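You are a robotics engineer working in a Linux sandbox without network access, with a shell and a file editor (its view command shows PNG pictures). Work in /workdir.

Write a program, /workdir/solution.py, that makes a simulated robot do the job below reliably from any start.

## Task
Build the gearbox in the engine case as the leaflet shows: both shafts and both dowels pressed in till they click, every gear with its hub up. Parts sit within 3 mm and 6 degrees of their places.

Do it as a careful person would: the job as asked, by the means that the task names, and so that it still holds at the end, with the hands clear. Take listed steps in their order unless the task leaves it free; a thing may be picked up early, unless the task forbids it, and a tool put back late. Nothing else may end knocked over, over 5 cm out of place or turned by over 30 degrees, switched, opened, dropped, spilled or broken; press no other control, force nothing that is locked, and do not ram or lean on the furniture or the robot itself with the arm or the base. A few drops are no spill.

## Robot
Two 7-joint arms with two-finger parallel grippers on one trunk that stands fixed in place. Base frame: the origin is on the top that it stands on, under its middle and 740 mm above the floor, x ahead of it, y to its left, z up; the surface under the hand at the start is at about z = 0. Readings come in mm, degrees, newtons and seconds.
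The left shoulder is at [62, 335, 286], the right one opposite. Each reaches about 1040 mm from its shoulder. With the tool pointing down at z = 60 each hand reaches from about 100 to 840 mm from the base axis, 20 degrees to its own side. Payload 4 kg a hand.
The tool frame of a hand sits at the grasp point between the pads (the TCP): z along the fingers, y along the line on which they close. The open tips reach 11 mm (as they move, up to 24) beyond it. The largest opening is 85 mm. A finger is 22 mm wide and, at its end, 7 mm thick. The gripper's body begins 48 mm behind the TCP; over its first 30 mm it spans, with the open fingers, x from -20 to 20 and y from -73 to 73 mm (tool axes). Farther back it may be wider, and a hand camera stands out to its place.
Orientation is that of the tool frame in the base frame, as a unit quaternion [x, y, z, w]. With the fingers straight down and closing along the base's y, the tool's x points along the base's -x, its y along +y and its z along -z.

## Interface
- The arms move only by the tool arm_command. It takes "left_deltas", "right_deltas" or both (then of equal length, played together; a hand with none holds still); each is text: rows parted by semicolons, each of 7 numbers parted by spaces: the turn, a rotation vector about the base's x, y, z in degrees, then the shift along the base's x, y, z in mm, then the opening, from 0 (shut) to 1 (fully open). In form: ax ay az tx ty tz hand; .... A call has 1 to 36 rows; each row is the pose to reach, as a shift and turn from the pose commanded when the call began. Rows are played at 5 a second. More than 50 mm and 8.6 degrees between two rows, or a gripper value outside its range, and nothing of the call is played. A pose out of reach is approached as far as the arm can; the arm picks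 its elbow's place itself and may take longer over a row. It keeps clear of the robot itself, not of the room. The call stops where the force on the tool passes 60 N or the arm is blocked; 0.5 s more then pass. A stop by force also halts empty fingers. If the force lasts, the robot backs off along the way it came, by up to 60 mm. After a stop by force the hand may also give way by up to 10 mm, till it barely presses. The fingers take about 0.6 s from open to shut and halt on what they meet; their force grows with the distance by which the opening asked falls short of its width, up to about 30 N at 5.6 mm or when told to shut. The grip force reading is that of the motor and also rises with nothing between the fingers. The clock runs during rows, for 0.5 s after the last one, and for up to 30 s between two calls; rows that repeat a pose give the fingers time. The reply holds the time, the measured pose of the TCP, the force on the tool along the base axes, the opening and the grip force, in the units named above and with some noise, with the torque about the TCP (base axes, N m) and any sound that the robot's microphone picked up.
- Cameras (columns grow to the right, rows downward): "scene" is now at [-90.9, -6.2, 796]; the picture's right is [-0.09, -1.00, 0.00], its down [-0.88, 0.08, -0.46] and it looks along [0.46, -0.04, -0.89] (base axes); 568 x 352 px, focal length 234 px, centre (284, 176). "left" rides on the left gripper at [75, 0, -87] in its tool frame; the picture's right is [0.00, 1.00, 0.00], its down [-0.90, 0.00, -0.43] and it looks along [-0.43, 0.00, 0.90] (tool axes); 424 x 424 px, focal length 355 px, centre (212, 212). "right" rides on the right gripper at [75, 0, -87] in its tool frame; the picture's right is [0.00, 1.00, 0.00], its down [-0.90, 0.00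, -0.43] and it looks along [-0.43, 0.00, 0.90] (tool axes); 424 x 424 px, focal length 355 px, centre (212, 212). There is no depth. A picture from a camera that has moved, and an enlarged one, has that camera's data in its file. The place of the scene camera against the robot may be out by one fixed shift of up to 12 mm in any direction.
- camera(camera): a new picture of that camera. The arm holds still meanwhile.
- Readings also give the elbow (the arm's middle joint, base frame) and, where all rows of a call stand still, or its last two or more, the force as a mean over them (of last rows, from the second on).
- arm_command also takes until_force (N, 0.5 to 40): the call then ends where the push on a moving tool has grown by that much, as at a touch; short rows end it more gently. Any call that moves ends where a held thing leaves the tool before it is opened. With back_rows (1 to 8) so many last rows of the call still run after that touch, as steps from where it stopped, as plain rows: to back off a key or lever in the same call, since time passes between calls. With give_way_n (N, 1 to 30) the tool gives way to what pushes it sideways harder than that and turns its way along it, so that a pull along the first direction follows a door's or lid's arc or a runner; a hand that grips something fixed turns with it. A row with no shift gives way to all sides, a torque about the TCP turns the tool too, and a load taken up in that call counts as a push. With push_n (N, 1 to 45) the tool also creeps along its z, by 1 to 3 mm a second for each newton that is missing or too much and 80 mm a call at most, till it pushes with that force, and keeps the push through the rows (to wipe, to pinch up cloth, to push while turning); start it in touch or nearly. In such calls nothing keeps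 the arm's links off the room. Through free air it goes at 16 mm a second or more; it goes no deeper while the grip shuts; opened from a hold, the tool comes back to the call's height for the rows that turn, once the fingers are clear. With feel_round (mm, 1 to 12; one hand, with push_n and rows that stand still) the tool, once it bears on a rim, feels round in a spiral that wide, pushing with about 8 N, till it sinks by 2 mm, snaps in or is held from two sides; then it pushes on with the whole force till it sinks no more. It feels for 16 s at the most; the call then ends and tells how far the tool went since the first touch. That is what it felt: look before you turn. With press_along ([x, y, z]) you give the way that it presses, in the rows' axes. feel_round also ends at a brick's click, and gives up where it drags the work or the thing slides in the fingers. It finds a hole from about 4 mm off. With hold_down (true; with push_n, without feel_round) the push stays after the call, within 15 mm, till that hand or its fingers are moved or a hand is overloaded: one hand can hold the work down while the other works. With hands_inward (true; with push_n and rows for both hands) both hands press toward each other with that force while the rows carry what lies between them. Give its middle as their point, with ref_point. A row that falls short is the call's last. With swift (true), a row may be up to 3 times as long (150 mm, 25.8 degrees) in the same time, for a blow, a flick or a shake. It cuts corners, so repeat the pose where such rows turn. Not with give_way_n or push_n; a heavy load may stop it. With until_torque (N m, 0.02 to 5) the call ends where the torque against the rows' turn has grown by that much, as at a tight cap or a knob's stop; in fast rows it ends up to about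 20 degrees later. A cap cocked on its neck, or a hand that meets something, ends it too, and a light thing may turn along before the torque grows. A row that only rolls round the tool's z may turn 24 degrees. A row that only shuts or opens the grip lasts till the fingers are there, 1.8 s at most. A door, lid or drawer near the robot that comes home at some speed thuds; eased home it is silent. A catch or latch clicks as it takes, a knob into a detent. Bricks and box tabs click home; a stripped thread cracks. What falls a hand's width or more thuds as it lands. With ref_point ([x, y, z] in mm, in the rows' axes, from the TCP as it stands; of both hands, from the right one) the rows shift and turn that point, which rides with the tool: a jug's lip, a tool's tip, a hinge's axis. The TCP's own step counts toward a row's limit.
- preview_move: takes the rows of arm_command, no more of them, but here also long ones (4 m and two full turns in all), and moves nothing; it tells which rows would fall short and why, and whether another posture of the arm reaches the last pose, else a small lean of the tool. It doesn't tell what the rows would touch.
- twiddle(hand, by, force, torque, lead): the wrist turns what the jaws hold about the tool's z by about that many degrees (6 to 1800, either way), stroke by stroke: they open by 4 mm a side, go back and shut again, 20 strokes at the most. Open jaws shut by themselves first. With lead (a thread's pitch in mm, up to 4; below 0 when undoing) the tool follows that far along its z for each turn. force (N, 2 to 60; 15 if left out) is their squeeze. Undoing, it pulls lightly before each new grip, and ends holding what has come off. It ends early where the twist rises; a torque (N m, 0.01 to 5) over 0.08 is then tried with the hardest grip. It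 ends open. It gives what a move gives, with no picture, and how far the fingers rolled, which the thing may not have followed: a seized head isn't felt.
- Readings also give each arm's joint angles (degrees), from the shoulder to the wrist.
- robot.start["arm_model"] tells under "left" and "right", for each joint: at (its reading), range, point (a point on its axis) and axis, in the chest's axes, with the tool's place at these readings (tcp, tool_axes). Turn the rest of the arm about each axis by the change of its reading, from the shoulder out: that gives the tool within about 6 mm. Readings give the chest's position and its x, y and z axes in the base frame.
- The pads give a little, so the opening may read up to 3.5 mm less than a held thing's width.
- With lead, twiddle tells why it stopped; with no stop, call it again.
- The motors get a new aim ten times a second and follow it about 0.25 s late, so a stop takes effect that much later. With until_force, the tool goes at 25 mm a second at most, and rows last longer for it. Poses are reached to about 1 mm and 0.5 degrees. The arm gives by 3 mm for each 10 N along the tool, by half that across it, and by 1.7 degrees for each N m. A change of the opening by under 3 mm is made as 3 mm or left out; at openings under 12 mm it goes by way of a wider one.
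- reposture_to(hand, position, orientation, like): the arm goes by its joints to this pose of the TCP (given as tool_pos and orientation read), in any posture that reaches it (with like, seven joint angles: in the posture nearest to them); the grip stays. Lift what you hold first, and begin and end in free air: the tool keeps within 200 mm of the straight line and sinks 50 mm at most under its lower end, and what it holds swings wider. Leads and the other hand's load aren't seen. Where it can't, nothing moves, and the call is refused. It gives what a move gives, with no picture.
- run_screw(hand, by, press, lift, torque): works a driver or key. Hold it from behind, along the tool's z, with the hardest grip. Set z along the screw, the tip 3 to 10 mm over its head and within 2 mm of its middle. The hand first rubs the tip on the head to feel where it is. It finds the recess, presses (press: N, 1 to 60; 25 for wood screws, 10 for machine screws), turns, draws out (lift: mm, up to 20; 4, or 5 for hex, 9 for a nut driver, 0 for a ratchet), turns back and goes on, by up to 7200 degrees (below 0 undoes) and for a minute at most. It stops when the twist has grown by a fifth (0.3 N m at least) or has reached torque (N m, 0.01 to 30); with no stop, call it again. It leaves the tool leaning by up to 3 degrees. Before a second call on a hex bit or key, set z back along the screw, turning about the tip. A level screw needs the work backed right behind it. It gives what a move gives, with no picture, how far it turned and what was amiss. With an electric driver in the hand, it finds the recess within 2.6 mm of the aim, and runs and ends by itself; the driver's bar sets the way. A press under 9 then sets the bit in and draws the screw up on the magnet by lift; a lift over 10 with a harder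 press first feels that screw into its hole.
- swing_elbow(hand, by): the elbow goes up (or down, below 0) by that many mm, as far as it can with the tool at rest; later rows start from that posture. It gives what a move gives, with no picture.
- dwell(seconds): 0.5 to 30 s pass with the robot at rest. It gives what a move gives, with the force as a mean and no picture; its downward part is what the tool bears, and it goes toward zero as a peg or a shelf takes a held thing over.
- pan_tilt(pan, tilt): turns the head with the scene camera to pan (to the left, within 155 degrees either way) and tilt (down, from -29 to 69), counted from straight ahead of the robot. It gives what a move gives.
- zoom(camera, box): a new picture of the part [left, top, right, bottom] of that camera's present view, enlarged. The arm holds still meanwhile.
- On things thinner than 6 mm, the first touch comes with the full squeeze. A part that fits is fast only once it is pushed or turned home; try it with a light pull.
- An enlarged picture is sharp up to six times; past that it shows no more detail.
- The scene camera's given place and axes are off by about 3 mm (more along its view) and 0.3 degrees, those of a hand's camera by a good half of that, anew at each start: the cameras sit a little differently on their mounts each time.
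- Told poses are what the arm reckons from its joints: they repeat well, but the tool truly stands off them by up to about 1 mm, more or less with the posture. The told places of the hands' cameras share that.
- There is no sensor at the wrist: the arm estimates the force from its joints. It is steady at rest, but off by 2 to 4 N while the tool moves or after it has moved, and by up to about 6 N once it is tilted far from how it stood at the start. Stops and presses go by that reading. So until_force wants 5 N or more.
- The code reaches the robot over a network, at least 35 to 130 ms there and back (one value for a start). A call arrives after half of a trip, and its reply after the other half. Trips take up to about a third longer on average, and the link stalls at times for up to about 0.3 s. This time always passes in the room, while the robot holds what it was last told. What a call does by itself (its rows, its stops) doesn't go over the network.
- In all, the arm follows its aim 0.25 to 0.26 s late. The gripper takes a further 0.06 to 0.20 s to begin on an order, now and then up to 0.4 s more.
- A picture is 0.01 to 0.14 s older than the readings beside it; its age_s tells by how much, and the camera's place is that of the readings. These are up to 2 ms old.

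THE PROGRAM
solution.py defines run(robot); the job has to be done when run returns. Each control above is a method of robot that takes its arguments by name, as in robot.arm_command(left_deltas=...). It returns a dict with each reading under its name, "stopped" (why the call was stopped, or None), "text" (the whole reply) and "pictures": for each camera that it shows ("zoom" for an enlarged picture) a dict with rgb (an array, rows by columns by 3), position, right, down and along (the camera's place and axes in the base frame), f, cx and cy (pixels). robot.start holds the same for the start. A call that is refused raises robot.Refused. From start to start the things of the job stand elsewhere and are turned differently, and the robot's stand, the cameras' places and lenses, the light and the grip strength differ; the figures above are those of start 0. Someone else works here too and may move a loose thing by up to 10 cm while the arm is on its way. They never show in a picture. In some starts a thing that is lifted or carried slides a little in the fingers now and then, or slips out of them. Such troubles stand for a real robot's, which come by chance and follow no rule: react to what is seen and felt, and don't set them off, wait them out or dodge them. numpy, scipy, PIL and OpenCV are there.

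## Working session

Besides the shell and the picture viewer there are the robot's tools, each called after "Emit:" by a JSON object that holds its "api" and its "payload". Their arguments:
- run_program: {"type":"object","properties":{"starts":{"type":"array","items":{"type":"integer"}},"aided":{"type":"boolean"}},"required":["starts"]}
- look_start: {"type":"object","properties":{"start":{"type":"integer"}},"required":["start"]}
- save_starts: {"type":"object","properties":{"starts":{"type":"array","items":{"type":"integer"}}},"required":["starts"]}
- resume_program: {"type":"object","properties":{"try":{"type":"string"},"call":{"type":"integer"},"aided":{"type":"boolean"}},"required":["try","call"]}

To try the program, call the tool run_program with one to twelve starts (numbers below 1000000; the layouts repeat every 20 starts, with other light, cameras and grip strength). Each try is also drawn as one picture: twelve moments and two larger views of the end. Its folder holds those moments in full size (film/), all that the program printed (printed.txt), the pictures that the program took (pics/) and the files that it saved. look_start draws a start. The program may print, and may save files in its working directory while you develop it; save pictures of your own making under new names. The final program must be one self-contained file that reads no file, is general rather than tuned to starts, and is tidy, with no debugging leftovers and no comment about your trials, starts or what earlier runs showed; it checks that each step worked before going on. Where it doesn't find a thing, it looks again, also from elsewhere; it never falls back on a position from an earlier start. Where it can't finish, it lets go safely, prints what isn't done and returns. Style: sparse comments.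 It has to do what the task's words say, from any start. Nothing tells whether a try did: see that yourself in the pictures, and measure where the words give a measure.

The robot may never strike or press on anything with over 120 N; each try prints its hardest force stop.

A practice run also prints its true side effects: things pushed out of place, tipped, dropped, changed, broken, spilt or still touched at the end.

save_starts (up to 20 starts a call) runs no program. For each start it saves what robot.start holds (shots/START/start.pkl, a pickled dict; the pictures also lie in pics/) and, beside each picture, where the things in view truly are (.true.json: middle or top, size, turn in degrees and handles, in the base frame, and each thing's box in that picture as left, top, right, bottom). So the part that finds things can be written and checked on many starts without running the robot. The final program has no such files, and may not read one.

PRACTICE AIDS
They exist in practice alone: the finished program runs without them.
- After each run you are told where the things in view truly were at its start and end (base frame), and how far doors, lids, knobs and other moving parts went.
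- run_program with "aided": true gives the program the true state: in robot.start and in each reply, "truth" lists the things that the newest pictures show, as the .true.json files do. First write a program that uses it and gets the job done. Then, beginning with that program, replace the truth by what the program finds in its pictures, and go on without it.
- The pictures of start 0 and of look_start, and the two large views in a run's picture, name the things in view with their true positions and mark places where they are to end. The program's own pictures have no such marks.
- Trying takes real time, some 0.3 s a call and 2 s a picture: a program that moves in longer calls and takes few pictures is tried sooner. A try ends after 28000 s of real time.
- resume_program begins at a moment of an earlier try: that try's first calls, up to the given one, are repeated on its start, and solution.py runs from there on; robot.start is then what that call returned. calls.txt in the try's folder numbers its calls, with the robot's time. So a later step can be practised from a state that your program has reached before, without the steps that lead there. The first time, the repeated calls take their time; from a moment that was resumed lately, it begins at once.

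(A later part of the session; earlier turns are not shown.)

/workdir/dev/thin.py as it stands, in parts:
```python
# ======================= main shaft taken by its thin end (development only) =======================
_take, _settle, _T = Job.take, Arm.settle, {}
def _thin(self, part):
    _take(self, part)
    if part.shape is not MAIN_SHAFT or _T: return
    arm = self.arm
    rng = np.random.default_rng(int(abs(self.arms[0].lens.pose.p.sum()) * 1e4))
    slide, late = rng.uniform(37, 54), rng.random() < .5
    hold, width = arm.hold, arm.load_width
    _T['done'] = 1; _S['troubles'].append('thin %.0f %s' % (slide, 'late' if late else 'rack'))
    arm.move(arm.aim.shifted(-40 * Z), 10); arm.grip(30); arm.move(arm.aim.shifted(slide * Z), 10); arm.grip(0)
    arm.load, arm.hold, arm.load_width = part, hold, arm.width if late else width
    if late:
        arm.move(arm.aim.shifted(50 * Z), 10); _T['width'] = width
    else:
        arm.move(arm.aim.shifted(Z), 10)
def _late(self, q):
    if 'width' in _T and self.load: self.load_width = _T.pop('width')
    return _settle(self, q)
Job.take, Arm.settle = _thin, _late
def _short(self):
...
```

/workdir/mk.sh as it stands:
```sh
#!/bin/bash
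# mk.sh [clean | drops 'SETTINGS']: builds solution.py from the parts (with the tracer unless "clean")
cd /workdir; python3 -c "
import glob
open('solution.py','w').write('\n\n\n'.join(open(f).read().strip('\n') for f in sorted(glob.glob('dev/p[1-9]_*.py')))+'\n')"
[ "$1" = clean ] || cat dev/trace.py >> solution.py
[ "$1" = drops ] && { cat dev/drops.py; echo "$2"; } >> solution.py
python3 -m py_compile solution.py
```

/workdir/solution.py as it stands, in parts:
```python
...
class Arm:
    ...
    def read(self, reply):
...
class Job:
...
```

```bash
cd /workdir && cat dev/p4_arm.py && cat dev/p7_job.py
```

```text
# ---------------------------------------------------------------- arms

UPPER_ARM, FOREARM, HAND = 420.8, 314.4, 309.5
OPENING = 85.0
HAND_BODY = np.vstack([block((-21, 21), (-40, 40), (-80, -47), 5), cylinder(33, -82, count=32),
                       cylinder(44, *range(-82, -180, -8), count=40), cylinder(50, *range(-180, -350, -12), count=32),
                       block((-55, -30), (-22, 22), (-130, -78), 8), block((45, 101), (-17, 17), (-123, -77), 8),
                       block((30, 83), (-46, 46), (-173, -122), 10)])


def tip_depth(opening):
    return np.sqrt(57.1 ** 2 - (opening / 2 - 4.9) ** 2) - 32.5


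def finger(opening):
    """Points on one pad and on the links behind it, in the tool frame."""
    half, tip = opening / 2, tip_depth(opening)
    links = strokes([(0, half + 8, tip - 6), (0, half + 12, tip - 14), (0, half + 13, tip - 38),
                     (0, half + 32, tip - 52), (0, max(half + 32, 62), -66), (0, 68, -100)], 4)[:, :3]
    links = np.vstack([links + x * X * (1 + (links[:, 2:] < tip - 38) * .4) for x in (-11, -5, 0, 5, 11)])
    return block((-11, 11), (half, half + 7), (tip - 38, tip), 3), links


@lru_cache(None)
def hand_points(opening):
    pad, links = finger(opening)
    return np.vstack([pad, pad * [1, -1, 1]]), np.vstack([links, links * [1, -1, 1], HAND_BODY])


def between(start, goal, step):
    """Poses on the straight way to a goal, at most a step and 8 degrees apart."""
    spin = Rotation.from_matrix(goal.R @ start.R.T).as_rotvec()
    shift = goal.p - start.p
    count = int(max(np.linalg.norm(shift) / step, np.degrees(np.linalg.norm(spin)) / 8)) + 1
    return [Pose(start.p + t * shift, Rotation.from_rotvec(t * spin).as_matrix() @ start.R)
            for t in np.arange(1, count + 1) / count]


class Slipped(Trouble):
    pass


class Slid(Trouble):
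    pass


class Arm:
    def __init__(self, robot, side):
        self.robot, self.side = robot, side
        self.sign = 1 if side == 'left' else -1
        self.mirror = np.diag([1.0, self.sign, 1.0])
        joints = np.array(robot.start['arm_model'][side]['point']) + robot.start['chest position']
        self.shoulder = np.r_[joints[0, :2], joints[1, 2]]
        self.rest = Pose(self.mirror @ [150, 475, 280], tool_axes(20 * self.sign))
        self.opening = OPENING
        self.load = self.hold = self.load_width = None
        self.clicks = 0
        self.read(robot.start)
        self.aim = self.pose
        self.lens = Picture.of(robot.start['pictures'][side])
        self.lens.pose = self.pose.inverse() @ self.lens.pose
        self.calibrate()

    def calibrate(self):
        """Corrects the camera's place on the hand by where it sees the open pads."""
        view = self.lens.warped(np.zeros(3), self.lens.pose.axis, 2, (90, 45))
        rough = [fit for depth in range(-12, 13, 2)
                 for fit in sweep(view, PADS, Z * PADS.height / 2 + depth * view.pose.axis, [np.eye(3)])]
        fit = max((refine(self.lens, PADS, guess.pose, [3, 3, 3, .1, .1, .2]) for guess in rough), key=score_of)
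        if fit.score > .7:
            self.lens.pose = self.lens.pose.shifted(-fit.pose.p)

    def read(self, reply):
        self.pose = Pose(np.array(reply[self.side + '_tool_pos'], float),
                         Rotation.from_quat(reply[self.side + '_orientation']).as_matrix())
        self.joints = np.array(reply[self.side + '_joint angles'])
        self.width = reply[self.side + '_width']
        self.force = np.linalg.norm(reply[self.side + '_ft_force'])
        self.stopped = reply.get('stopped')
        heard = ' '.join(line for line in reply.get('text', '').splitlines() if line.startswith('heard'))
        self.clicks += heard.count('snap') - heard.count('pop')
        if self.load:
            self.load.pose = self.pose @ self.hold
        return reply

    def check_load(self):
        part, gone = self.load, 'left the' in (self.stopped or '')
        if not part or not gone and self.width > self.load_width - 3.5:
            return
        if not gone and isinstance(part.shape, Shaft) and part.pose.axis[2] > .7 and abs(self.width - 12) < 2.5:
            self.hold = self.hold.shifted(self.hold.axis * (self.tip_level() - part.shape.step - 1))
            part.pose, self.load_width = self.pose @ self.hold, self.width
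            raise Slid(f'the {part.name} hangs by its thin end')
        self.load, part.pose, part.lost_at = None, None, np.r_[self.pose.p[:2], 16]
        raise Slipped(f'the {part.name} slipped out')

    def tip_level(self):
        """How far above the foot of the load the finger tips are."""
        return self.hold.local(Z * tip_depth(self.width))[2]

    def carried(self):
        return self.hold.at(self.load.shape.hull) if self.load else np.zeros((0, 3))

    def sagged(self):
        """The load, also as far down as it may yet slide in the fingers."""
        if not self.load or not isinstance(self.load.shape, Shaft):
            return self.carried()
        room = self.load.shape.height - self.tip_level()
        return np.vstack([self.carried(), self.carried() - self.hold.axis * np.clip(room - 8, 0, 36)])

    def posture(self, pose, like=None):
        """Elbow-up joint angles for a tool pose, or None if it lies too near a limit."""
        wrist = self.mirror @ (pose.p - HAND * pose.axis - self.shoulder)
        reach = np.linalg.norm(wrist)
        if not 256 < reach < 712:
            return None
        rise = np.arccos((UPPER_ARM ** 2 + reach ** 2 - FOREARM ** 2) / (2 * UPPER_ARM * reach))
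        lean = 90 - np.degrees(np.arcsin(wrist[2] / reach) + rise)
        bend = np.degrees(np.arccos((reach ** 2 - UPPER_ARM ** 2 - FOREARM ** 2) / (2 * UPPER_ARM * FOREARM)))
        forearm = turn(Z, bearing(wrist)) @ turn(Y, lean + bend)
        rest = forearm.T @ self.mirror @ pose.R @ self.mirror @ turn(Z, 180)
        twist = bearing(rest[:, 2])
        if abs(twist) > 125 if like is None else abs(twist - like[4]) > 90:
            twist -= np.copysign(180, twist)
        rest = turn(Z, -twist) @ rest
        tip = np.degrees(np.arctan2(rest[0, 2], rest[2, 2]))
        roll = np.degrees(np.arctan2(rest[1, 0], rest[1, 1]))
        if abs(tip) > 108 or abs(roll) > 160 or abs(bearing(wrist)) > 110:
            return None
        return np.array([-bearing(wrist), lean, 0, bend, twist, tip, roll])

    def forward(self, q):
        """Tool pose and elbow position of a posture."""
        upper = turn(Z, -q[0]) @ turn(Y, q[1])
        fore = upper @ turn(Z, q[2]) @ turn(Y, q[3])
        hand = fore @ turn(Z, q[4]) @ turn(Y, q[5]) @ turn(Z, q[6] + 180)
        elbow = self.shoulder + self.mirror @ upper[:, 2] * UPPER_ARM
        tcp = elbow + self.mirror @ (fore[:, 2] * FOREARM + hand[:, 2] * HAND)
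        return Pose(tcp, self.mirror @ hand @ self.mirror), elbow

    def play(self, poses, **options):
        """Sends the poses as rows and keeps track of the commanded pose. Tells whether the last was reached."""
        for first in range(0, len(poses), 30):
            batch = poses[first:first + 30]
            rows = [np.r_[Rotation.from_matrix(pose.R @ self.aim.R.T).as_rotvec(degrees=True),
                          pose.p - self.aim.p, self.opening / OPENING] for pose in batch]
            text = ';'.join(' '.join('%.4f' % v for v in row) for row in rows)
            self.read(self.robot.arm_command(**{self.side + '_deltas': text}, **options))
            if not self.stopped and 'push_n' not in options:
                self.aim = batch[-1]
            elif "row's line" in (self.stopped or ''):
                way = unit(batch[-1].p - self.aim.p)
                self.aim = Pose(self.aim.p + way * (way @ (self.pose.p - self.aim.p)), batch[-1].R)
            else:
                self.aim = self.pose
            self.check_load()
            if self.stopped:
                return False
        return True

    def line(self, goal, step=30.0):
        return between(self.aim, goal, step)

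    def move(self, goal, step=30.0):
        if self.play(self.line(goal, step) + [goal]) and not near(self.pose, goal, 2, 2) and self.force < 8:
            self.aim = self.pose
            self.play(self.line(goal, step) + [goal])
        if self.stopped or not near(self.pose, goal, 5, 5):
            raise Trouble(f'the {self.side} arm did not arrive: {self.stopped}')

    def feel(self, goal, force=8, step=4.0):
        """Moves till it touches something; tells whether it got there."""
        return self.play(self.line(goal, step), until_force=force)

    def grip(self, opening):
        self.opening = min(opening, OPENING)
        if opening:
            self.load = None
        self.play([self.aim] * 2)

    def settle(self, q):
        """Goes to a posture by a move of the joints."""
        pose = self.forward(q)[0]
        try:
            self.read(self.robot.reposture_to(hand=self.side, position=pose.p.tolist(), like=q.tolist(),
                                              orientation=Rotation.from_matrix(pose.R).as_quat().tolist()))
            self.aim = self.pose if self.stopped else pose
            self.check_load()
        except self.robot.Refused:
            way = [self.aim] + [self.forward(joints)[0] for joints in np.linspace(self.joints, q, 7)[1:]]
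            self.play([row for a, b in zip(way, way[1:]) for row in between(a, b, 30)])
        if self.stopped:
            raise Trouble(f'the {self.side} arm did not arrive: {self.stopped}')

    def wake(self):
        """From the start to the resting place, with the elbow coming up where there is no shelf above it."""
        clear = Pose(self.mirror @ [320, 330, 230], tool_axes(180 + 40 * self.sign))
        self.move(self.aim.shifted(Z * min(240 - self.aim.p[2], 0)))
        self.move(clear)
        self.read(self.robot.swing_elbow(hand=self.side, by=200))
        self.settle(self.posture(clear))
        self.move(Pose(self.mirror @ [290, 400, 230], tool_axes(-50 * self.sign)))
        self.settle(self.posture(self.rest))

    def look(self, point, half):
        """An enlarged picture of +-half mm round a point, with the fingers masked."""
        local, size = self.pose.local(point), np.array(self.lens.rgb.shape[1::-1])
        reach = np.clip(half * self.lens.density(local), size.min() / 12, size.min() / 2)
        corner = np.clip(self.lens.project(local) - reach, 0, size - 2 * reach)
        reply = self.robot.zoom(camera=self.side, box=np.r_[corner, corner + 2 * reach].tolist())
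        picture = Picture.of(reply['pictures']['zoom'])
        picture.pose = self.pose @ self.lens.pose
        pad, links = finger(self.width)
        knuckle = np.vstack([pad[pad[:, 2] == pad[:, 2].min()], block((-15, 15), (12, 30), (-62, -58))])
        for body, side in product((pad, links, knuckle), (1, -1)):
            picture.hide(self.pose.at(body * [1, side, 1]))
        return picture


# ---------------------------------------------------------------- the job

HEAD_FIELD = 460, 240


class Job:
    def __init__(self, robot):
        self.robot = robot
        self.arms = [Arm(robot, side) for side in ('left', 'right')]
        self.arm = self.arms[1]
        self.bench = Bench()
        self.scene_error = np.zeros(3)
        self.head_record = self.hand_record = self.viewpoint = None

    def space(self):
        return Space(self.bench, self.arm, [self.arm.load])

    def travel(self, goal):
        arm, space = self.arm, self.space()
        postures = []
        while not postures and not space.straight(goal):
            route = space.route(goal)
            if not route:
                raise Trouble(f'no free way for the {arm.side} arm')
            if near(route.start, arm.aim, 1, 1):
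                postures = route.postures
            else:
                arm.move(route.start)
        for a, b in zip(postures, postures[1:]):
            for q in np.linspace(a, b, int(np.abs(b - a).max() / 70) + 2)[1:]:
                arm.settle(q)
        arm.move(goal)

    def park(self):
        if not near(self.arm.aim, self.arm.rest, 5, 5):
            self.travel(self.arm.rest)

    def use(self, arm):
        if arm is not self.arm:
            self.park()
            self.arm = arm

    # Looking

    def mosaic(self):
        """The bench as the head sees it, put together from six enlarged pictures."""
        self.robot.pan_tilt(pan=0, tilt=62)
        whole, f = Picture.of(self.robot.start['pictures']['scene']), 1200
        tile = np.array(whole.rgb.shape[1::-1])
        size = tile * whole.f / f
        shots = [[self.robot.zoom(camera='scene', box=np.r_[corner, corner + size].tolist())['pictures']['zoom']
                  for corner in whole.centre + .5 + size * [(-1.5, row), (-.5, row), (.5, row)]] for row in (-1, 0)]
        rgb = np.vstack([np.hstack([shot['rgb'] for shot in row]) for row in shots])
        return Picture.of(dict(shots[0][0], rgb=rgb, f=f, cx=1.5 * tile[0], cy=tile[1]), self.scene_error)

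    def survey(self):
        """Finds the case and all loose parts anew."""
        bench, first = self.bench, self.bench.board is None
        if not first:
            self.park()
        picture = self.mosaic()
        board = bench.find_board(picture)
        if board.score < .3:
            raise Trouble('the parts board is not in view')
        if first:
            sight = picture.pose.p - board.pose.p
            self.scene_error = -sight * board.pose.p[2] / sight[2]
            picture.pose = picture.pose.shifted(self.scene_error)
        bench.board = Pose((board.pose.p + first * self.scene_error) * [1, 1, 0], turn(Z, bearing(board.pose.R[:, 0])))
        bench.case, bench.leaflet = bench.find_case(picture).pose, bench.find_leaflet(picture).pose
        bench.scan(picture, bench.board.p, HEAD_FIELD, [part for part in bench.loose() if part is not self.arm.load])
        if not self.head_record:
            self.align(picture)
        for part in sorted(bench.loose(), key=lambda part: -part.shape.radius):
            if not part.pose and not self.arm.load:
                self.search(part, picture)

    def align(self, picture):
        """Corrects what the head saw by a look at the case from close by, and keeps both pictures."""
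        bench = self.bench
        case, middle = bench.case, bench.case.at(CASE_MIDDLE)
        self.hover_over(middle)
        close = self.find_case(middle, 140)
        error, bench.case = (bench.case.p - case.p) * [1, 1, 0], case
        bench.shift(error)
        self.scene_error += error
        picture.pose = picture.pose.shifted(error)
        self.head_record, self.hand_record = bench.record(picture), bench.record(close)
        self.viewpoint = self.arm, self.arm.aim

    def hover_over(self, point, facing=None, normal=Z):
        """Brings the camera of the handier arm high over a point, if need be with the tool's y facing a given way."""
        options = []
        for arm in self.arms if facing is None and not self.arm.load else [self.arm]:
            space = Space(self.bench, arm, [arm.load])
< truncated lines 316-416 >
... = unit(middle - self.arm.pose.at(self.arm.lens.pose.p))
            part.pose = expected
            if self.examine(part, [middle + sight * off for off in (0, -10, 10)], PASSABLE if obscure else .58):
                return True
            bench.scan(self.arm.look(middle, 200), middle, (130, 130), [part])
            if part.pose or obscure:
                break
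        if not part.pose or np.linalg.norm(shape.middle(part.pose) - middle) > 20:
            bench.mistakes.append((shape, middle))
            part.lost_at = middle if part.lost_at is None else part.lost_at
        if not part.pose:
            raise Trouble(f'the {part.name} is not where it was')
        return False

    def check_hold(self):
        """Sees how the part lies in the hand now; tells whether it could make that out."""
        arm = self.arm
        shape = arm.load.shape
        picture = arm.look(shape.middle(arm.load.pose), max(shape.radius, shape.height / 2) + 12)
        picture.pose = arm.pose.inverse() @ picture.pose
        picture.mask[:] = 1
        slack = [.05, .2, 2, .05, .05, 5] if arm.load.pressed_in else [1.5, .3, 2, .3, 2, 5]
        fit = polish(picture, shape, arm.hold, slack)
        if fit.score < .55 or isinstance(shape, Shaft):
            pivot, down = Z * (tip_depth(arm.width) - 5), -arm.pose.R[2] * [1, 0, 1]
            if isinstance(shape, Shaft):
                changes, down = product(range(-3, 55, 3), [0]), -arm.hold.axis
            else:
                changes, slack = product(range(-3, 13, 3), range(-24, 25, 6)), [2, .3, 2, .5, 4, 3]
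            guesses = [pivoted(arm.hold, pivot, turn(Y, tilt)).shifted(slide * down) for slide, tilt in changes]
            other = max((refine(picture, shape, guess, slack, (1.5, .8)) for guess in guesses), key=score_of)
            other = polish(picture, shape, other.pose, slack)
            fit = other if other.score > fit.score + .1 else fit
        if fit.score > .4:
            # A small change is as likely an error of sight as a slide.
            change = fit.pose.p - arm.hold.p
            arm.hold = fit.pose.shifted(-change / 2) if np.linalg.norm(change) < 1.5 else fit.pose
            arm.load.pose = arm.pose @ arm.hold
        return fit.score > .4

    def seen_seated(self, part):
        bench, shape = self.bench, part.shape
        seat = bench.case @ part.seat
        picture = self.arm.look(shape.middle(seat), max(shape.radius, shape.height / 2) + 20)
        for shaft in [other for other in bench.parts if other.fitted and isinstance(other.shape, Shaft)]:
            pose = bench.pose_of(shaft)
            picture.hide(pose.at(shaft.shape.above(seat.p[2] + shape.height - pose.p[2])))
        fit = polish(picture, shape, seat, [.7, .7, 4, 2, 2, 5])
        return fit.score > .45 and bench.at_seat(part, fit.pose)

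    def seated(self, part):
        """Whether the part shows at its seat, from where the hand is or else from above."""
        if self.arm.lens.sees(self.arm.pose.local(self.bench.case.at(part.seat.p))) and self.seen_seated(part):
            return True
        seat = self.bench.case.at(part.seat.p)
        self.hover_over(seat, self.bench.case.R[:, 0] * self.arm.sign)
        self.find_case(seat, 130)
        return self.seen_seated(part)

    # Taking

    def approach(self, part):
        """Hovers over the part till the arm that is to take it has had a fresh look at it."""
        fresh, kept, tried = False, None, list(part.tried)
        for looks in range(5):
            middle = part.shape.middle(part.pose)
            normal = part.pose.axis if isinstance(part.shape, Gear) or abs(part.pose.axis[2]) > .6 else Z
            # After a change of hands, the hand that has just looked keeps the part if it can take it at all.
            grasp = fresh and looks > 1 and best_grasp(self.bench, [self.arm], part, self.arm, kept, tried)
            grasp = grasp or best_grasp(self.bench, self.arms, part, self.arm, kept, tried)
            if not grasp and fresh:
                break
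            if not grasp:
                self.hover_over(middle, None, normal)
                fresh = self.spot(part)
                continue
            part.tried.append(grasp.pose)
            hover = grasp.pose.shifted(-20 * grasp.pose.axis)
            tips = hover.at(hand_points(round(grasp.opening))[0])[:, 2].min()
            hover = hover.shifted(Z * max(part.pose.at(part.shape.hull)[:, 2].max() + 35 - tips, 20))
            if fresh and grasp.arm is self.arm:
                self.arm.opening = min(grasp.opening, OPENING)
                self.travel(hover)
                return grasp
            self.use(grasp.arm)
            self.arm.opening = min(grasp.opening + 20, OPENING)
            if looks and not fresh or abs(unit(hover.at(self.arm.lens.pose.p) - middle) @ normal) < .7:
                self.hover_over(middle, hover.R[:, 1], normal)
            else:
                self.travel(hover)
            fresh, kept = self.spot(part), grasp.pose.R
        raise Trouble(f'no way to take the {part.name}')

    def take(self, part):
        shape = part.shape
        if not part.pose:
            raise Trouble(f'the {part.name} cannot be found')
        grasp = self.approach(part)
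        arm, hover, planned = self.arm, self.arm.aim, part.pose
        arm.move(grasp.pose.shifted(-20 * grasp.pose.axis), 15)
        picture = arm.look(shape.middle(planned), max(shape.radius, shape.height / 3) + 12)
        grazing = 1 - unit(shape.middle(planned) - picture.pose.p)[2] ** 2
        fit = polish(picture, shape, planned, [2 - grazing, 2 - grazing, .1 + 1.5 * grazing ** 2, .1, .1, 3])
        if fit.score > (.5 if self.bench.obscure(part) else .35):
            part.pose = fit.pose
        elif not self.bench.obscure(part):
            raise Trouble(f'the {part.name} has been moved')
        goal = grasp.pose.shifted(shape.middle(part.pose) - shape.middle(planned))
        if not arm.feel(goal) and np.linalg.norm(arm.pose.p - goal.p) > 2.5:
            raise Trouble(f'something is in the way of the {part.name}')
        arm.grip(0)
        if abs(arm.width - grasp.width) > 3:
            part.fumbles += 1
            if part.fumbles % 3 == 0:
                self.bench.rule_out(part)
            raise Trouble(f'the {part.name} is not between the fingers')
        arm.load, arm.hold, arm.load_width = part, squared(shape, arm.pose.inverse() @ part.pose), arm.width
        arm.move(arm.aim.shifted(Z * min(hover.p[2] - arm.aim.p[2], 40)), 10)

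    # Putting

    def plan_release(self, purposes, kept):
        """The purpose, the release and a pose to hover at above it."""
        arm, space, part = self.arm, self.space(), self.arm.load
        for purpose in purposes:
            options = releases(space, part, arm.hold, arm.width, purpose, destinations(space, part, purpose))
            for release in sorted(options, key=lambda way: way.cost + 1.5 * detour(arm, way.pose, way.q, kept))[:5]:
                clear = 45 if isinstance(part.shape, Shaft) else 15 if purpose == 'fit' and not part.pressed_in else 35
                hover = release.pose.shifted(clear * Z)
                if purpose == 'fit':
                    hover = self.over(hover, self.bench.case.p[2] + part.entry + clear)
                if space.straight(hover) or space.route(hover):
                    return purpose, release, hover
        raise Trouble(f'no way to set the {part.name} down')

    def over(self, pose, height):
        """The pose raised till the lowest point of the load is at a height."""
        return pose.shifted(Z * (height - pose.at(self.arm.carried())[:, 2].min()))

    def put(self, part, purposes=PURPOSES):
        arm, bench, fresh = self.arm, self.bench, False
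        for _ in range(6):
            purpose, release, hover = self.plan_release(purposes, arm.aim.R if fresh else None)
            if fresh and near(hover, arm.aim, 12, 8):
                break
            seat = bench.case.at(part.seat.p * [1, 1, 0] + DECK * Z)
            slanted = angle(hover.axis, -Z) > 23
            if purpose == 'fit' and slanted:
                self.hover_over(seat, hover.R[:, 1])
                self.find_case(seat, 130)
            self.travel(hover)
            if purpose == 'fit' and not slanted:
                self.find_case(seat, 70 if part.pressed_in else 120)
            if purpose != 'lay' and not self.check_hold() and purpose == 'fit':
                purposes = PURPOSES[1:]
            fresh = True
        else:
            raise Trouble(f'no steady hold on the {part.name}')
        if purpose != 'fit':
            if arm.feel(release.pose.shifted(8 * Z), 8, 5):
                arm.feel(release.pose, 6, 2)
            self.let_go(release, hover)
        elif part.pressed_in:
            self.press_in(part, release, hover)
        else:
            self.slide_on(part, release, hover)

    def let_go(self, release, hover):
        self.arm.grip(release.opening)
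        self.arm.move(self.arm.aim.shifted(Z * (hover.p[2] - self.arm.aim.p[2])), 20)

    def depth(self, part):
        """How far the foot of the held part is below the mouth of its seat."""
        foot, _ = footing(part.shape, self.arm.hold, 'fit')
        return part.entry - self.bench.case.local(self.arm.pose.at(foot))[2]

    def slide_on(self, part, release, hover):
        arm, goal = self.arm, release.pose
        arm.move(hover.shifted(-8 * Z))
        for force in (8, 12, 16):
            if arm.feel(goal, force) or arm.pose.p[2] - goal.p[2] < 3 or self.depth(part) < 8:
                break
            # Caught on the shaft's shoulder, which has pushed the hand toward its middle.
            aside = 1.3 * (arm.pose.p - arm.aim.p) * [1, 1, 0]
            goal = goal.shifted(aside)
            arm.play([arm.aim.shifted(aside + 2 * Z)])
        if self.depth(part) < 8:
            arm.move(hover)
            return
        self.let_go(release, hover)
        part.pose, part.lost_at = None, self.bench.case.at(part.seat.p)
        part.fitted = self.seated(part)
        if not part.fitted:
            raise Trouble(f'the {part.name} is not at its seat')

    def clicked(self):
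        """Whether there has been one more click than the fitted parts account for; a pop undoes a click."""
        return sum(arm.clicks for arm in self.arms) > sum(part.fitted and part.pressed_in for part in self.bench.parts)

    def entered(self, part):
        return self.clicked() or self.depth(part) > 3

    def press_in(self, part, release, hover):
        arm = self.arm
        if arm.feel(hover.shifted(Z * (self.depth(part) + 4)), 8, 5):
            arm.feel(release.pose.shifted(-2 * Z), 8, 1.5)
        early = self.depth(part) < -6
        if not early and not self.entered(part):
            arm.play([arm.aim] * 10, push_n=10, feel_round=min(3 + 1.5 * part.misses, 6), press_along=[0, 0, -1])
        if not self.entered(part):
            part.misses += 1
            arm.move(arm.aim.shifted(10 * Z), 10)
            arm.move(hover, 10)
            if early or part.misses % 3 == 0:
                self.put(part, PURPOSES[1:])
            return
        if not self.clicked():
            left = part.entry - part.seat.p[2] - self.depth(part)
            arm.feel(arm.aim.shifted(-Z * (left + 8.5)), 30, 1.5)
        arm.play([Pose(arm.pose.p - .5 * Z, arm.aim.R)])
        self.let_go(release, hover.shifted(Z * part.shape.height / 2))
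        part.pose, part.lost_at = None, self.bench.case.at(part.seat.p)
        self.press_home(part)

    def push_on(self, part):
        arm, top = self.arm, self.bench.case.at(part.seat.at(Z * part.shape.height))
        above = Pose(top + Z * (tip_depth(0) + 25), swing(arm.aim.axis, -Z) @ arm.aim.R)
        self.travel(above)
        arm.grip(0)
        arm.feel(above.shifted(-40 * Z), 38, 2)
        arm.move(above)

    def press_home(self, part):
        """While a click is missing, pushes with the shut fingers on this part and then on the earlier ones."""
        for suspect in [part, *(other for other in self.bench.parts if other.fitted and other.pressed_in)]:
            if not self.clicked():
                self.push_on(suspect)
        part.fitted = self.clicked()
        if not part.fitted:
            part.misses += 1
            raise Trouble(f'the {part.name} did not click')

    def finish(self, part):
        """Completes a part that is found standing at its seat."""
        part.pose = None
        if part.pressed_in:
            self.press_home(part)
        part.fitted = True

    # The whole

    def recover(self, part):
        """Lets go of what is not held, and finds out how things stand."""
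        arm = self.arm
        if not arm.load:
            arm.grip(max(arm.opening, arm.width + 10))
            by_seat = np.linalg.norm((arm.aim.p - self.bench.case.at(part.seat.p))[:2]) < 80
            if by_seat and not part.fitted and not part.pose and self.seated(part):
                self.finish(part)
        self.survey()

    def persist(self, step, part=None, tries=4):
        """Repeats a step till it tells that it is done."""
        trouble, past = None, []
        for _ in range(tries):
            try:
                if trouble and part:
                    self.recover(part)
                trouble = None
                if step() is not False:
                    return
            except Exception as error:
                trouble = error
                past.append(str(error))
                if past.count(str(error)) > 4 and not isinstance(error, Slipped):
                    break
        raise Trouble(trouble or f'the {part.name} does not go on')

    def advance(self, part):
        """Takes the part and puts it in its seat, or down in a handier way; tells whether it is fitted."""
        with suppress(Slid):
            if not part.fitted and not self.arm.load:
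                if part.pose and self.bench.at_seat(part, part.pose):
                    self.finish(part)
                else:
                    self.take(part)
            if not part.fitted:
                self.put(part)
        return part.fitted

    def build(self):
        for arm in self.arms:
            self.persist(arm.wake)
        self.persist(self.survey)
        for part in self.bench.parts:
            self.persist(lambda: self.advance(part), part, 20)

    def leave(self):
        """Sets down what is still in the hand and takes the arms out of the way."""
        arm = self.arm
        if arm.load:
            self.put(arm.load, PURPOSES[1:])
        if arm.opening < arm.width:
            arm.grip(arm.width + 10)
        self.park()


def run(robot):
    job = Job(robot)
    for stage in (job.build, lambda: job.persist(job.leave)):
        try:
            stage()
        except Trouble as trouble:
            print(f'Stopped: {trouble}.')
    if job.bench.loose():
        print('Not fitted:', ', '.join(part.name for part in job.bench.loose()))
```

```bash
cd /workdir && for f in dev/p[1-7]_*.py; do diff /tmp/dev_backup_4/$(basename $f) $f; done; ls /tmp/dev_backup_4
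```

```text
2a3
> from contextlib import suppress
43a44,47
> class Slid(Trouble):
>     pass
> 
> 
84,87c88,100
<         if self.load and (self.width < self.load_width - 3.5 or 'left the' in (self.stopped or '')):
<             part, self.load = self.load, None
<             part.pose, part.lost_at = None, np.r_[self.pose.p[:2], 16]
<             raise Slipped(f'the {part.name} slipped out')
---
>         part, gone = self.load, 'left the' in (self.stopped or '')
>         if not part or not gone and self.width > self.load_width - 3.5:
>             return
>         if not gone and isinstance(part.shape, Shaft) and part.pose.axis[2] > .7 and abs(self.width - 12) < 2.5:
>             self.hold = self.hold.shifted(self.hold.axis * (self.tip_level() - part.shape.step - 1))
>             part.pose, self.load_width = self.pose @ self.hold, self.width
>             raise Slid(f'the {part.name} hangs by its thin end')
>         self.load, part.pose, part.lost_at = None, None, np.r_[self.pose.p[:2], 16]
>         raise Slipped(f'the {part.name} slipped out')
> 
>     def tip_level(self):
>         """How far above the foot of the load the finger tips are."""
>         return self.hold.local(Z * tip_depth(self.width))[2]
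96c109
<         room = self.load.shape.step - self.hold.local(Z * tip_depth(self.width))[2]
---
>         room = self.load.shape.height - self.tip_level()
478,484c478,485
<         if not part.fitted and not self.arm.load:
<             if part.pose and self.bench.at_seat(part, part.pose):
<                 self.finish(part)
<             else:
<                 self.take(part)
<         if not part.fitted:
<             self.put(part)
---
>         with suppress(Slid):
>             if not part.fitted and not self.arm.load:
>                 if part.pose and self.bench.at_seat(part, part.pose):
>                     self.finish(part)
>                 else:
>                     self.take(part)
>             if not part.fitted:
>                 self.put(part)
base.py
blind.py
dbg.py
drops.py
inspect_end.py
kin.py
meas.py
mont.py
p1_geom.py
p2_shapes.py
p3_vision.py
p4_arm.py
p5_bench.py
p6_plan.py
p7_job.py
sub.py
trace.py
vt.py
```

```bash
cd /workdir && python3 - <<'E'
s=open('dev/thin.py').read()
s=s.replace("_take, _settle, _T = Job.take, Arm.settle, {}","_take, _check, _T = Job.take, Arm.check_load, {}")
s=s.replace("'thin %.0f %s'","'0:thin %.0f %s'")
s=s.replace("rng.random() < .5","rng.random() < .85")
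s=s.replace("""def _late(self, q):
    if 'width' in _T and self.load: self.load_width = _T.pop('width')
    return _settle(self, q)
Job.take, Arm.settle = _thin, _late""","""def _late(self):
    if 'width' in _T and self.load: self.load_width = _T.pop('width')
    return _check(self)
Job.take, Arm.check_load = _thin, _late""")
open('dev/thin.py','w').write(s)
E
./mk.sh && cat dev/thin.py >> solution.py && python3 -m py_compile solution.py && tail -25 solution.py
```

```text
# ======================= main shaft taken by its thin end (development only) =======================
_take, _check, _T = Job.take, Arm.check_load, {}
def _thin(self, part):
    _take(self, part)
    if part.shape is not MAIN_SHAFT or _T: return
    arm = self.arm
    rng = np.random.default_rng(int(abs(self.arms[0].lens.pose.p.sum()) * 1e4))
    slide, late = rng.uniform(37, 54), rng.random() < .85
    hold, width = arm.hold, arm.load_width
    _T['done'] = 1; _S['troubles'].append('0:thin %.0f %s' % (slide, 'late' if late else 'rack'))
    arm.move(arm.aim.shifted(-40 * Z), 10); arm.grip(30); arm.move(arm.aim.shifted(slide * Z), 10); arm.grip(0)
    arm.load, arm.hold, arm.load_width = part, hold, arm.width if late else width
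    if late:
        arm.move(arm.aim.shifted(50 * Z), 10); _T['width'] = width
    else:
        arm.move(arm.aim.shifted(Z), 10)
def _late(self):
    if 'width' in _T and self.load: self.load_width = _T.pop('width')
    return _check(self)
Job.take, Arm.check_load = _thin, _late
def _short(self):
    for arm in self.arms: self.persist(arm.wake)
    self.persist(self.survey)
    for part in self.bench.parts[:2]: self.persist(lambda: self.advance(part), part, 20)
Job.build = _short
```

Emit:
{"api": "run_program", "payload": {"starts": [182,184,188,189,190,191], "aided": true}}

```text
start 182: the program ran to its end; ended at 148 s after 75 calls; force stops 0; side effects: none; picture: runs/101_start182/film.png
truly, at the start (base frame, mm): largest silver gear middle [237.0, 308.0, 20.0], turned 127.0 degrees; small black gear middle [475.0, 150.0, 20.0], turned 147.0 degrees; large silver gear middle [296.0, 426.0, 15.0], turned -55.0 degrees; middle black gear middle [196.0, -278.0, 8.0], turned -45.0 degrees; small silver gear middle [457.0, 35.0, 20.0], turned 3.0 degrees; large black gear middle [180.0, -62.0, 8.0], turned -147.0 degrees; smallest silver gear middle [197.0, 181.0, 8.0], turned 133.0 degrees; bronze bush middle [476.0, -248.0, 18.0], turned -88.0 degrees; black main shaft middle [440.0, -130.0, 71.0], turned -90.0 degrees; silver countershaft middle [440.0, -190.0, 71.0], turned -90.0 degrees; hollow dowel middle [290.0, 199.0, 17.0], turned 53.0 degrees; hollow dowel middle [411.0, 203.0, 17.0], turned 169.0 degrees; left engine case middle [321.0, 60.0, 27.0], turned -90.0 degrees; gearbox parts board middle [350.0, 60.0, 15.0], turned -90.0 degrees; gearbox leaflet middle [616.0, 7.0, 133.0], turned -91.0 degrees
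truly, at the end (base frame, mm): largest silver gear middle [237.0, 308.0, 20.0], turned 127.0 degrees; small black gear middle [475.0, 150.0, 20.0], turned 147.0 degrees; large silver gear middle [296.0, 426.0, 15.0], turned -55.0 degrees; middle black gear middle [196.0, -278.0, 8.0], turned -45.0 degrees; small silver gear middle [457.0, 35.0, 20.0], turned 3.0 degrees; large black gear middle [180.0, -62.0, 8.0], turned -147.0 degrees; smallest silver gear middle [197.0, 181.0, 8.0], turned 133.0 degrees; bronze bush middle [476.0, -248.0, 18.0], turned -88.0 degrees; black main shaft middle [325.0, 38.0, 75.0], turned -43.0 degrees; silver countershaft middle [325.0, -3.0, 75.0], turned -90.0 degrees; hollow dowel middle [290.0, 199.0, 17.0], turned 53.0 degrees; hollow dowel middle [411.0, 203.0, 17.0], turned 169.0 degrees; orange shop t-shirt middle [407.0, 633.0, 44.0], its own corners (two of the hem, then the upper outer ends) [[399.0, 727.0, 3.0], [426.0, 623.0, 2.0], [279.0, 714.0, 12.0], [467.0, 702.0, 1.0]], the middle of its top edge [375.0, 523.0, 5.0], 12% lying open
Not fitted: largest silver gear, large silver gear, small black gear, small silver gear, middle black gear, smallest silver gear, large black gear, bronze bush, first dowel, second dowel
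fitted 2, 75 calls, sim 148 s, real 122 s ['0:thin 45 late', '38:black main shaft hangs by its thin end']

start 184: the program ran to its end; ended at 276 s after 128 calls; force stops 0; side effects: none; picture: runs/101_start184/film.png
truly, at the start (base frame, mm): largest silver gear middle [235.0, 286.0, 20.0], turned -122.0 degrees; small black gear middle [449.0, 34.0, 20.0], turned 32.0 degrees; large silver gear middle [430.0, 296.0, 20.0], turned -16.0 degrees; middle black gear middle [183.0, -326.0, 8.0], turned 73.0 degrees; small silver gear middle [469.0, 101.0, 20.0], turned 113.0 degrees; large black gear middle [199.0, -107.0, 14.0], turned -139.0 degrees; smallest silver gear middle [191.0, 185.0, 8.0], turned -30.0 degrees; bronze bush middle [204.0, -418.0, 6.0], turned 160.0 degrees; black main shaft middle [440.0, -230.0, 71.0], turned -90.0 degrees; silver countershaft middle [440.0, -290.0, 71.0], turned -90.0 degrees; hollow dowel middle [310.0, 118.0, 17.0], turned 146.0 degrees; hollow dowel middle [501.0, 177.0, 5.0], turned 177.0 degrees; left engine case middle [321.0, -40.0, 27.0], turned -90.0 degrees; gearbox parts board middle [350.0, -40.0, 15.0], turned -90.0 degrees; gearbox leaflet middle [621.0, 4.0, 133.0], turned -87.0 degrees
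truly, at the end (base frame, mm): largest silver gear middle [235.0, 286.0, 20.0], turned -122.0 degrees; small black gear middle [449.0, 34.0, 20.0], turned 32.0 degrees; large silver gear middle [430.0, 296.0, 20.0], turned -16.0 degrees; middle black gear middle [183.0, -326.0, 8.0], turned 73.0 degrees; small silver gear middle [469.0, 101.0, 20.0], turned 113.0 degrees; large black gear middle [199.0, -107.0, 14.0], turned -139.0 degrees; smallest silver gear middle [191.0, 185.0, 8.0], turned -30.0 degrees; bronze bush middle [204.0, -418.0, 6.0], turned 160.0 degrees; black main shaft middle [325.0, -61.0, 75.0], turned 72.0 degrees; silver countershaft middle [325.0, -102.0, 75.0], turned -31.0 degrees; hollow dowel middle [310.0, 118.0, 17.0], turned 146.0 degrees; hollow dowel middle [501.0, 177.0, 5.0], turned 177.0 degrees; orange shop t-shirt middle [407.0, 533.0, 44.0], its own corners (two of the hem, then the upper outer ends) [[399.0, 627.0, 3.0], [426.0, 523.0, 2.0], [279.0, 614.0, 12.0], [467.0, 602.0, 1.0]], the middle of its top edge [376.0, 423.0, 5.0], 12% lying open
Not fitted: largest silver gear, large silver gear, small black gear, small silver gear, middle black gear, smallest silver gear, large black gear, bronze bush, first dowel, second dowel
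fitted 2, 128 calls, sim 276 s, real 229 s ['0:thin 47 late', '37:black main shaft hangs by its thin end', '56:black main shaft is not where it was']

start 188: the program ran to its end; ended at 522 s after 224 calls; force stops 0; side effects: none; picture: runs/101_start188/film.png
truly, at the start (base frame, mm): largest silver gear middle [126.0, 190.0, 8.0], turned 3.0 degrees; small black gear middle [418.0, 128.0, 20.0], turned 112.0 degrees; large silver gear middle [422.0, 381.0, 20.0], turned 166.0 degrees; middle black gear middle [207.0, -198.0, 20.0], turned 61.0 degrees; small silver gear middle [356.0, 265.0, 20.0], turned -143.0 degrees; large black gear middle [310.0, -174.0, 20.0], turned -51.0 degrees; smallest silver gear middle [219.0, 396.0, 20.0], turned 159.0 degrees; bronze bush middle [272.0, -248.0, 18.0], turned -113.0 degrees; black main shaft middle [390.0, -130.0, 71.0], turned -90.0 degrees; silver countershaft middle [390.0, -190.0, 71.0], turned -90.0 degrees; gearbox leaflet middle [566.0, 108.0, 133.0], turned -93.0 degrees; gearbox parts board middle [300.0, 60.0, 15.0], turned -90.0 degrees; left engine case middle [271.0, 60.0, 27.0], turned -90.0 degrees; orange shop t-shirt middle [358.0, 633.0, 44.0], its own corners (two of the hem, then the upper outer ends) [[350.0, 727.0, 3.0], [376.0, 623.0, 2.0], [229.0, 714.0, 12.0], [417.0, 702.0, 1.0]], the middle of its top edge [326.0, 523.0, 5.0], 12% lying open
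truly, at the end (base frame, mm): largest silver gear middle [126.0, 190.0, 8.0], turned 3.0 degrees; small black gear middle [418.0, 128.0, 20.0], turned 112.0 degrees; large silver gear middle [422.0, 381.0, 20.0], turned 166.0 degrees; middle black gear middle [207.0, -198.0, 20.0], turned 61.0 degrees; small silver gear middle [356.0, 265.0, 20.0], turned -143.0 degrees; large black gear middle [310.0, -174.0, 20.0], turned -51.0 degrees; smallest silver gear middle [219.0, 396.0, 20.0], turned 158.0 degrees; black main shaft middle [275.0, 38.0, 75.0], turned -28.0 degrees; silver countershaft middle [275.0, -3.0, 75.0], turned -30.0 degrees; orange shop t-shirt middle [358.0, 633.0, 44.0], its own corners (two of the hem, then the upper outer ends) [[350.0, 727.0, 3.0], [376.0, 623.0, 2.0], [229.0, 714.0, 12.0], [417.0, 702.0, 1.0]], the middle of its top edge [326.0, 523.0, 5.0], 12% lying open
Not fitted: largest silver gear, large silver gear, small black gear, small silver gear, middle black gear, smallest silver gear, large black gear, bronze bush, first dowel, second dowel
fitted 2, 224 calls, sim 522 s, real 401 s ['0:thin 49 late', '39:black main shaft hangs by its thin end', '59:black main shaft is not where it was', '122:black main shaft slipped out']

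start 189: the program ran to its end; ended at 129 s after 70 calls; force stops 0; side effects: none; picture: runs/101_start189/film.png
truly, at the start (base frame, mm): largest silver gear middle [199.0, 174.0, 15.0], turned -164.0 degrees; small black gear middle [328.0, -264.0, 20.0], turned 144.0 degrees; large silver gear middle [369.0, 290.0, 20.0], turned 35.0 degrees; middle black gear middle [199.0, -371.0, 8.0], turned -20.0 degrees; small silver gear middle [449.0, 67.0, 20.0], turned 7.0 degrees; large black gear middle [184.0, -36.0, 8.0], turned 155.0 degrees; smallest silver gear middle [209.0, 294.0, 15.0], turned 32.0 degrees; bronze bush middle [452.0, -379.0, 18.0], turned 115.0 degrees; black main shaft middle [440.0, -230.0, 71.0], turned -90.0 degrees; silver countershaft middle [440.0, -290.0, 71.0], turned -90.0 degrees; hollow dowel middle [410.0, 125.0, 17.0], turned -168.0 degrees; hollow dowel middle [479.0, -125.0, 17.0], turned -140.0 degrees; gearbox leaflet middle [613.0, -43.0, 133.0], turned -89.0 degrees; left engine case middle [321.0, -40.0, 27.0], turned -90.0 degrees; gearbox parts board middle [350.0, -40.0, 15.0], turned -90.0 degrees; orange shop t-shirt middle [407.0, 533.0, 44.0], its own corners (two of the hem, then the upper outer ends) [[399.0, 627.0, 3.0], [426.0, 523.0, 2.0], [279.0, 614.0, 12.0], [467.0, 602.0, 1.0]], the middle of its top edge [376.0, 423.0, 5.0], 12% lying open
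truly, at the end (base frame, mm): largest silver gear middle [198.0, 174.0, 15.0], turned -164.0 degrees; small black gear middle [328.0, -264.0, 20.0], turned 144.0 degrees; large silver gear middle [369.0, 290.0, 20.0], turned 35.0 degrees; middle black gear middle [199.0, -371.0, 8.0], turned -20.0 degrees; small silver gear middle [449.0, 67.0, 20.0], turned 7.0 degrees; large black gear middle [184.0, -36.0, 8.0], turned 155.0 degrees; smallest silver gear middle [209.0, 294.0, 15.0], turned 32.0 degrees; black main shaft middle [325.0, -62.0, 75.0], turned -31.0 degrees; silver countershaft middle [325.0, -103.0, 75.0], turned -105.0 degrees; hollow dowel middle [410.0, 125.0, 17.0], turned -168.0 degrees; orange shop t-shirt middle [407.0, 533.0, 44.0], its own corners (two of the hem, then the upper outer ends) [[399.0, 627.0, 3.0], [426.0, 523.0, 2.0], [279.0, 614.0, 12.0], [467.0, 602.0, 1.0]], the middle of its top edge [376.0, 423.0, 5.0], 12% lying open
Not fitted: largest silver gear, large silver gear, small black gear, small silver gear, middle black gear, smallest silver gear, large black gear, bronze bush, first dowel, second dowel
fitted 2, 70 calls, sim 128 s, real 106 s ['0:thin 47 rack']

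start 190: the program ran to its end; ended at 291 s after 128 calls; force stops 0; side effects: none; picture: runs/101_start190/film.png
truly, at the start (base frame, mm): largest silver gear middle [194.0, 416.0, 14.0], turned -166.0 degrees; small black gear middle [366.0, -44.0, 20.0], turned 77.0 degrees; large silver gear middle [367.0, 342.0, 20.0], turned 32.0 degrees; middle black gear middle [177.0, -195.0, 8.0], turned -22.0 degrees; small silver gear middle [467.0, 8.0, 20.0], turned 98.0 degrees; large black gear middle [197.0, 84.0, 8.0], turned 83.0 degrees; smallest silver gear middle [183.0, 323.0, 8.0], turned -14.0 degrees; bronze bush middle [298.0, -233.0, 18.0], turned 85.0 degrees; black main shaft middle [440.0, -80.0, 71.0], turned -90.0 degrees; silver countershaft middle [440.0, -140.0, 71.0], turned -90.0 degrees; hollow dowel middle [416.0, 24.0, 19.0], turned -85.0 degrees; hollow dowel middle [507.0, 175.0, 5.0], turned -47.0 degrees; orange shop t-shirt middle [407.0, 683.0, 44.0], its own corners (two of the hem, then the upper outer ends) [[399.0, 777.0, 3.0], [426.0, 673.0, 2.0], [278.0, 764.0, 12.0], [467.0, 752.0, 1.0]], the middle of its top edge [375.0, 573.0, 5.0], 12% lying open; left engine case middle [321.0, 110.0, 27.0], turned -90.0 degrees; gearbox parts board middle [350.0, 110.0, 15.0], turned -90.0 degrees; gearbox leaflet middle [625.0, 110.0, 133.0], turned -90.0 degrees
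truly, at the end (base frame, mm): largest silver gear middle [194.0, 416.0, 14.0], turned -166.0 degrees; small black gear middle [366.0, -44.0, 20.0], turned 77.0 degrees; large silver gear middle [367.0, 342.0, 20.0], turned 32.0 degrees; middle black gear middle [177.0, -195.0, 8.0], turned -22.0 degrees; small silver gear middle [467.0, 8.0, 20.0], turned 98.0 degrees; large black gear middle [197.0, 84.0, 8.0], turned 83.0 degrees; smallest silver gear middle [183.0, 323.0, 8.0], turned -14.0 degrees; bronze bush middle [298.0, -233.0, 18.0], turned 85.0 degrees; black main shaft middle [325.0, 88.0, 75.0], turned -26.0 degrees; silver countershaft middle [325.0, 47.0, 75.0], turned -104.0 degrees; hollow dowel middle [416.0, 24.0, 19.0], turned -85.0 degrees; orange shop t-shirt middle [407.0, 683.0, 44.0], its own corners (two of the hem, then the upper outer ends) [[399.0, 777.0, 3.0], [426.0, 673.0, 2.0], [278.0, 764.0, 12.0], [467.0, 752.0, 1.0]], the middle of its top edge [375.0, 573.0, 5.0], 12% lying open
Not fitted: largest silver gear, large silver gear, small black gear, small silver gear, middle black gear, smallest silver gear, large black gear, bronze bush, first dowel, second dowel
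fitted 2, 128 calls, sim 291 s, real 238 s ['0:thin 53 late', '39:black main shaft hangs by its thin end', '60:black main shaft is not where it was']

start 191: the program ran to its end; ended at 190 s after 100 calls; force stops 0; side effects: none; picture: runs/101_start191/film.png
truly, at the start (base frame, mm): largest silver gear middle [153.0, 183.0, 16.0], turned -11.0 degrees; small black gear middle [429.0, -122.0, 20.0], turned 14.0 degrees; large silver gear middle [418.0, 202.0, 20.0], turned -14.0 degrees; middle black gear middle [153.0, -327.0, 14.0], turned -57.0 degrees; small silver gear middle [295.0, 157.0, 20.0], turned -172.0 degrees; large black gear middle [148.0, 12.0, 14.0], turned -152.0 degrees; smallest silver gear middle [192.0, 294.0, 20.0], turned -18.0 degrees; bronze bush middle [439.0, -320.0, 12.0], turned -21.0 degrees; black main shaft middle [390.0, -230.0, 71.0], turned -90.0 degrees; silver countershaft middle [390.0, -290.0, 71.0], turned -90.0 degrees; hollow dowel middle [382.0, -190.0, 17.0], turned -30.0 degrees; gearbox leaflet middle [575.0, -40.0, 133.0], turned -90.0 degrees; gearbox parts board middle [300.0, -40.0, 15.0], turned -90.0 degrees; left engine case middle [271.0, -40.0, 27.0], turned -90.0 degrees; orange shop t-shirt middle [357.0, 533.0, 44.0], its own corners (two of the hem, then the upper outer ends) [[349.0, 627.0, 3.0], [376.0, 523.0, 2.0], [229.0, 614.0, 12.0], [417.0, 602.0, 1.0]], the middle of its top edge [326.0, 423.0, 5.0], 12% lying open
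truly, at the end (base frame, mm): largest silver gear middle [153.0, 183.0, 16.0], turned -11.0 degrees; small black gear middle [429.0, -122.0, 20.0], turned 14.0 degrees; large silver gear middle [418.0, 202.0, 20.0], turned -14.0 degrees; middle black gear middle [152.0, -327.0, 14.0], turned -57.0 degrees; small silver gear middle [295.0, 157.0, 20.0], turned -172.0 degrees; large black gear middle [147.0, 12.0, 14.0], turned -152.0 degrees; smallest silver gear middle [192.0, 294.0, 20.0], turned -18.0 degrees; black main shaft middle [275.0, -62.0, 75.0], turned 48.0 degrees; silver countershaft middle [275.0, -103.0, 75.0], turned -90.0 degrees; hollow dowel middle [382.0, -190.0, 17.0], turned -30.0 degrees; orange shop t-shirt middle [357.0, 533.0, 44.0], its own corners (two of the hem, then the upper outer ends) [[349.0, 627.0, 3.0], [376.0, 523.0, 2.0], [229.0, 614.0, 12.0], [417.0, 602.0, 1.0]], the middle of its top edge [326.0, 423.0, 5.0], 12% lying open
Not fitted: largest silver gear, large silver gear, small black gear, small silver gear, middle black gear, smallest silver gear, large black gear, bronze bush, first dowel, second dowel
fitted 2, 100 calls, sim 190 s, real 162 s ['0:thin 50 late', '40:black main shaft hangs by its thin end']
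```

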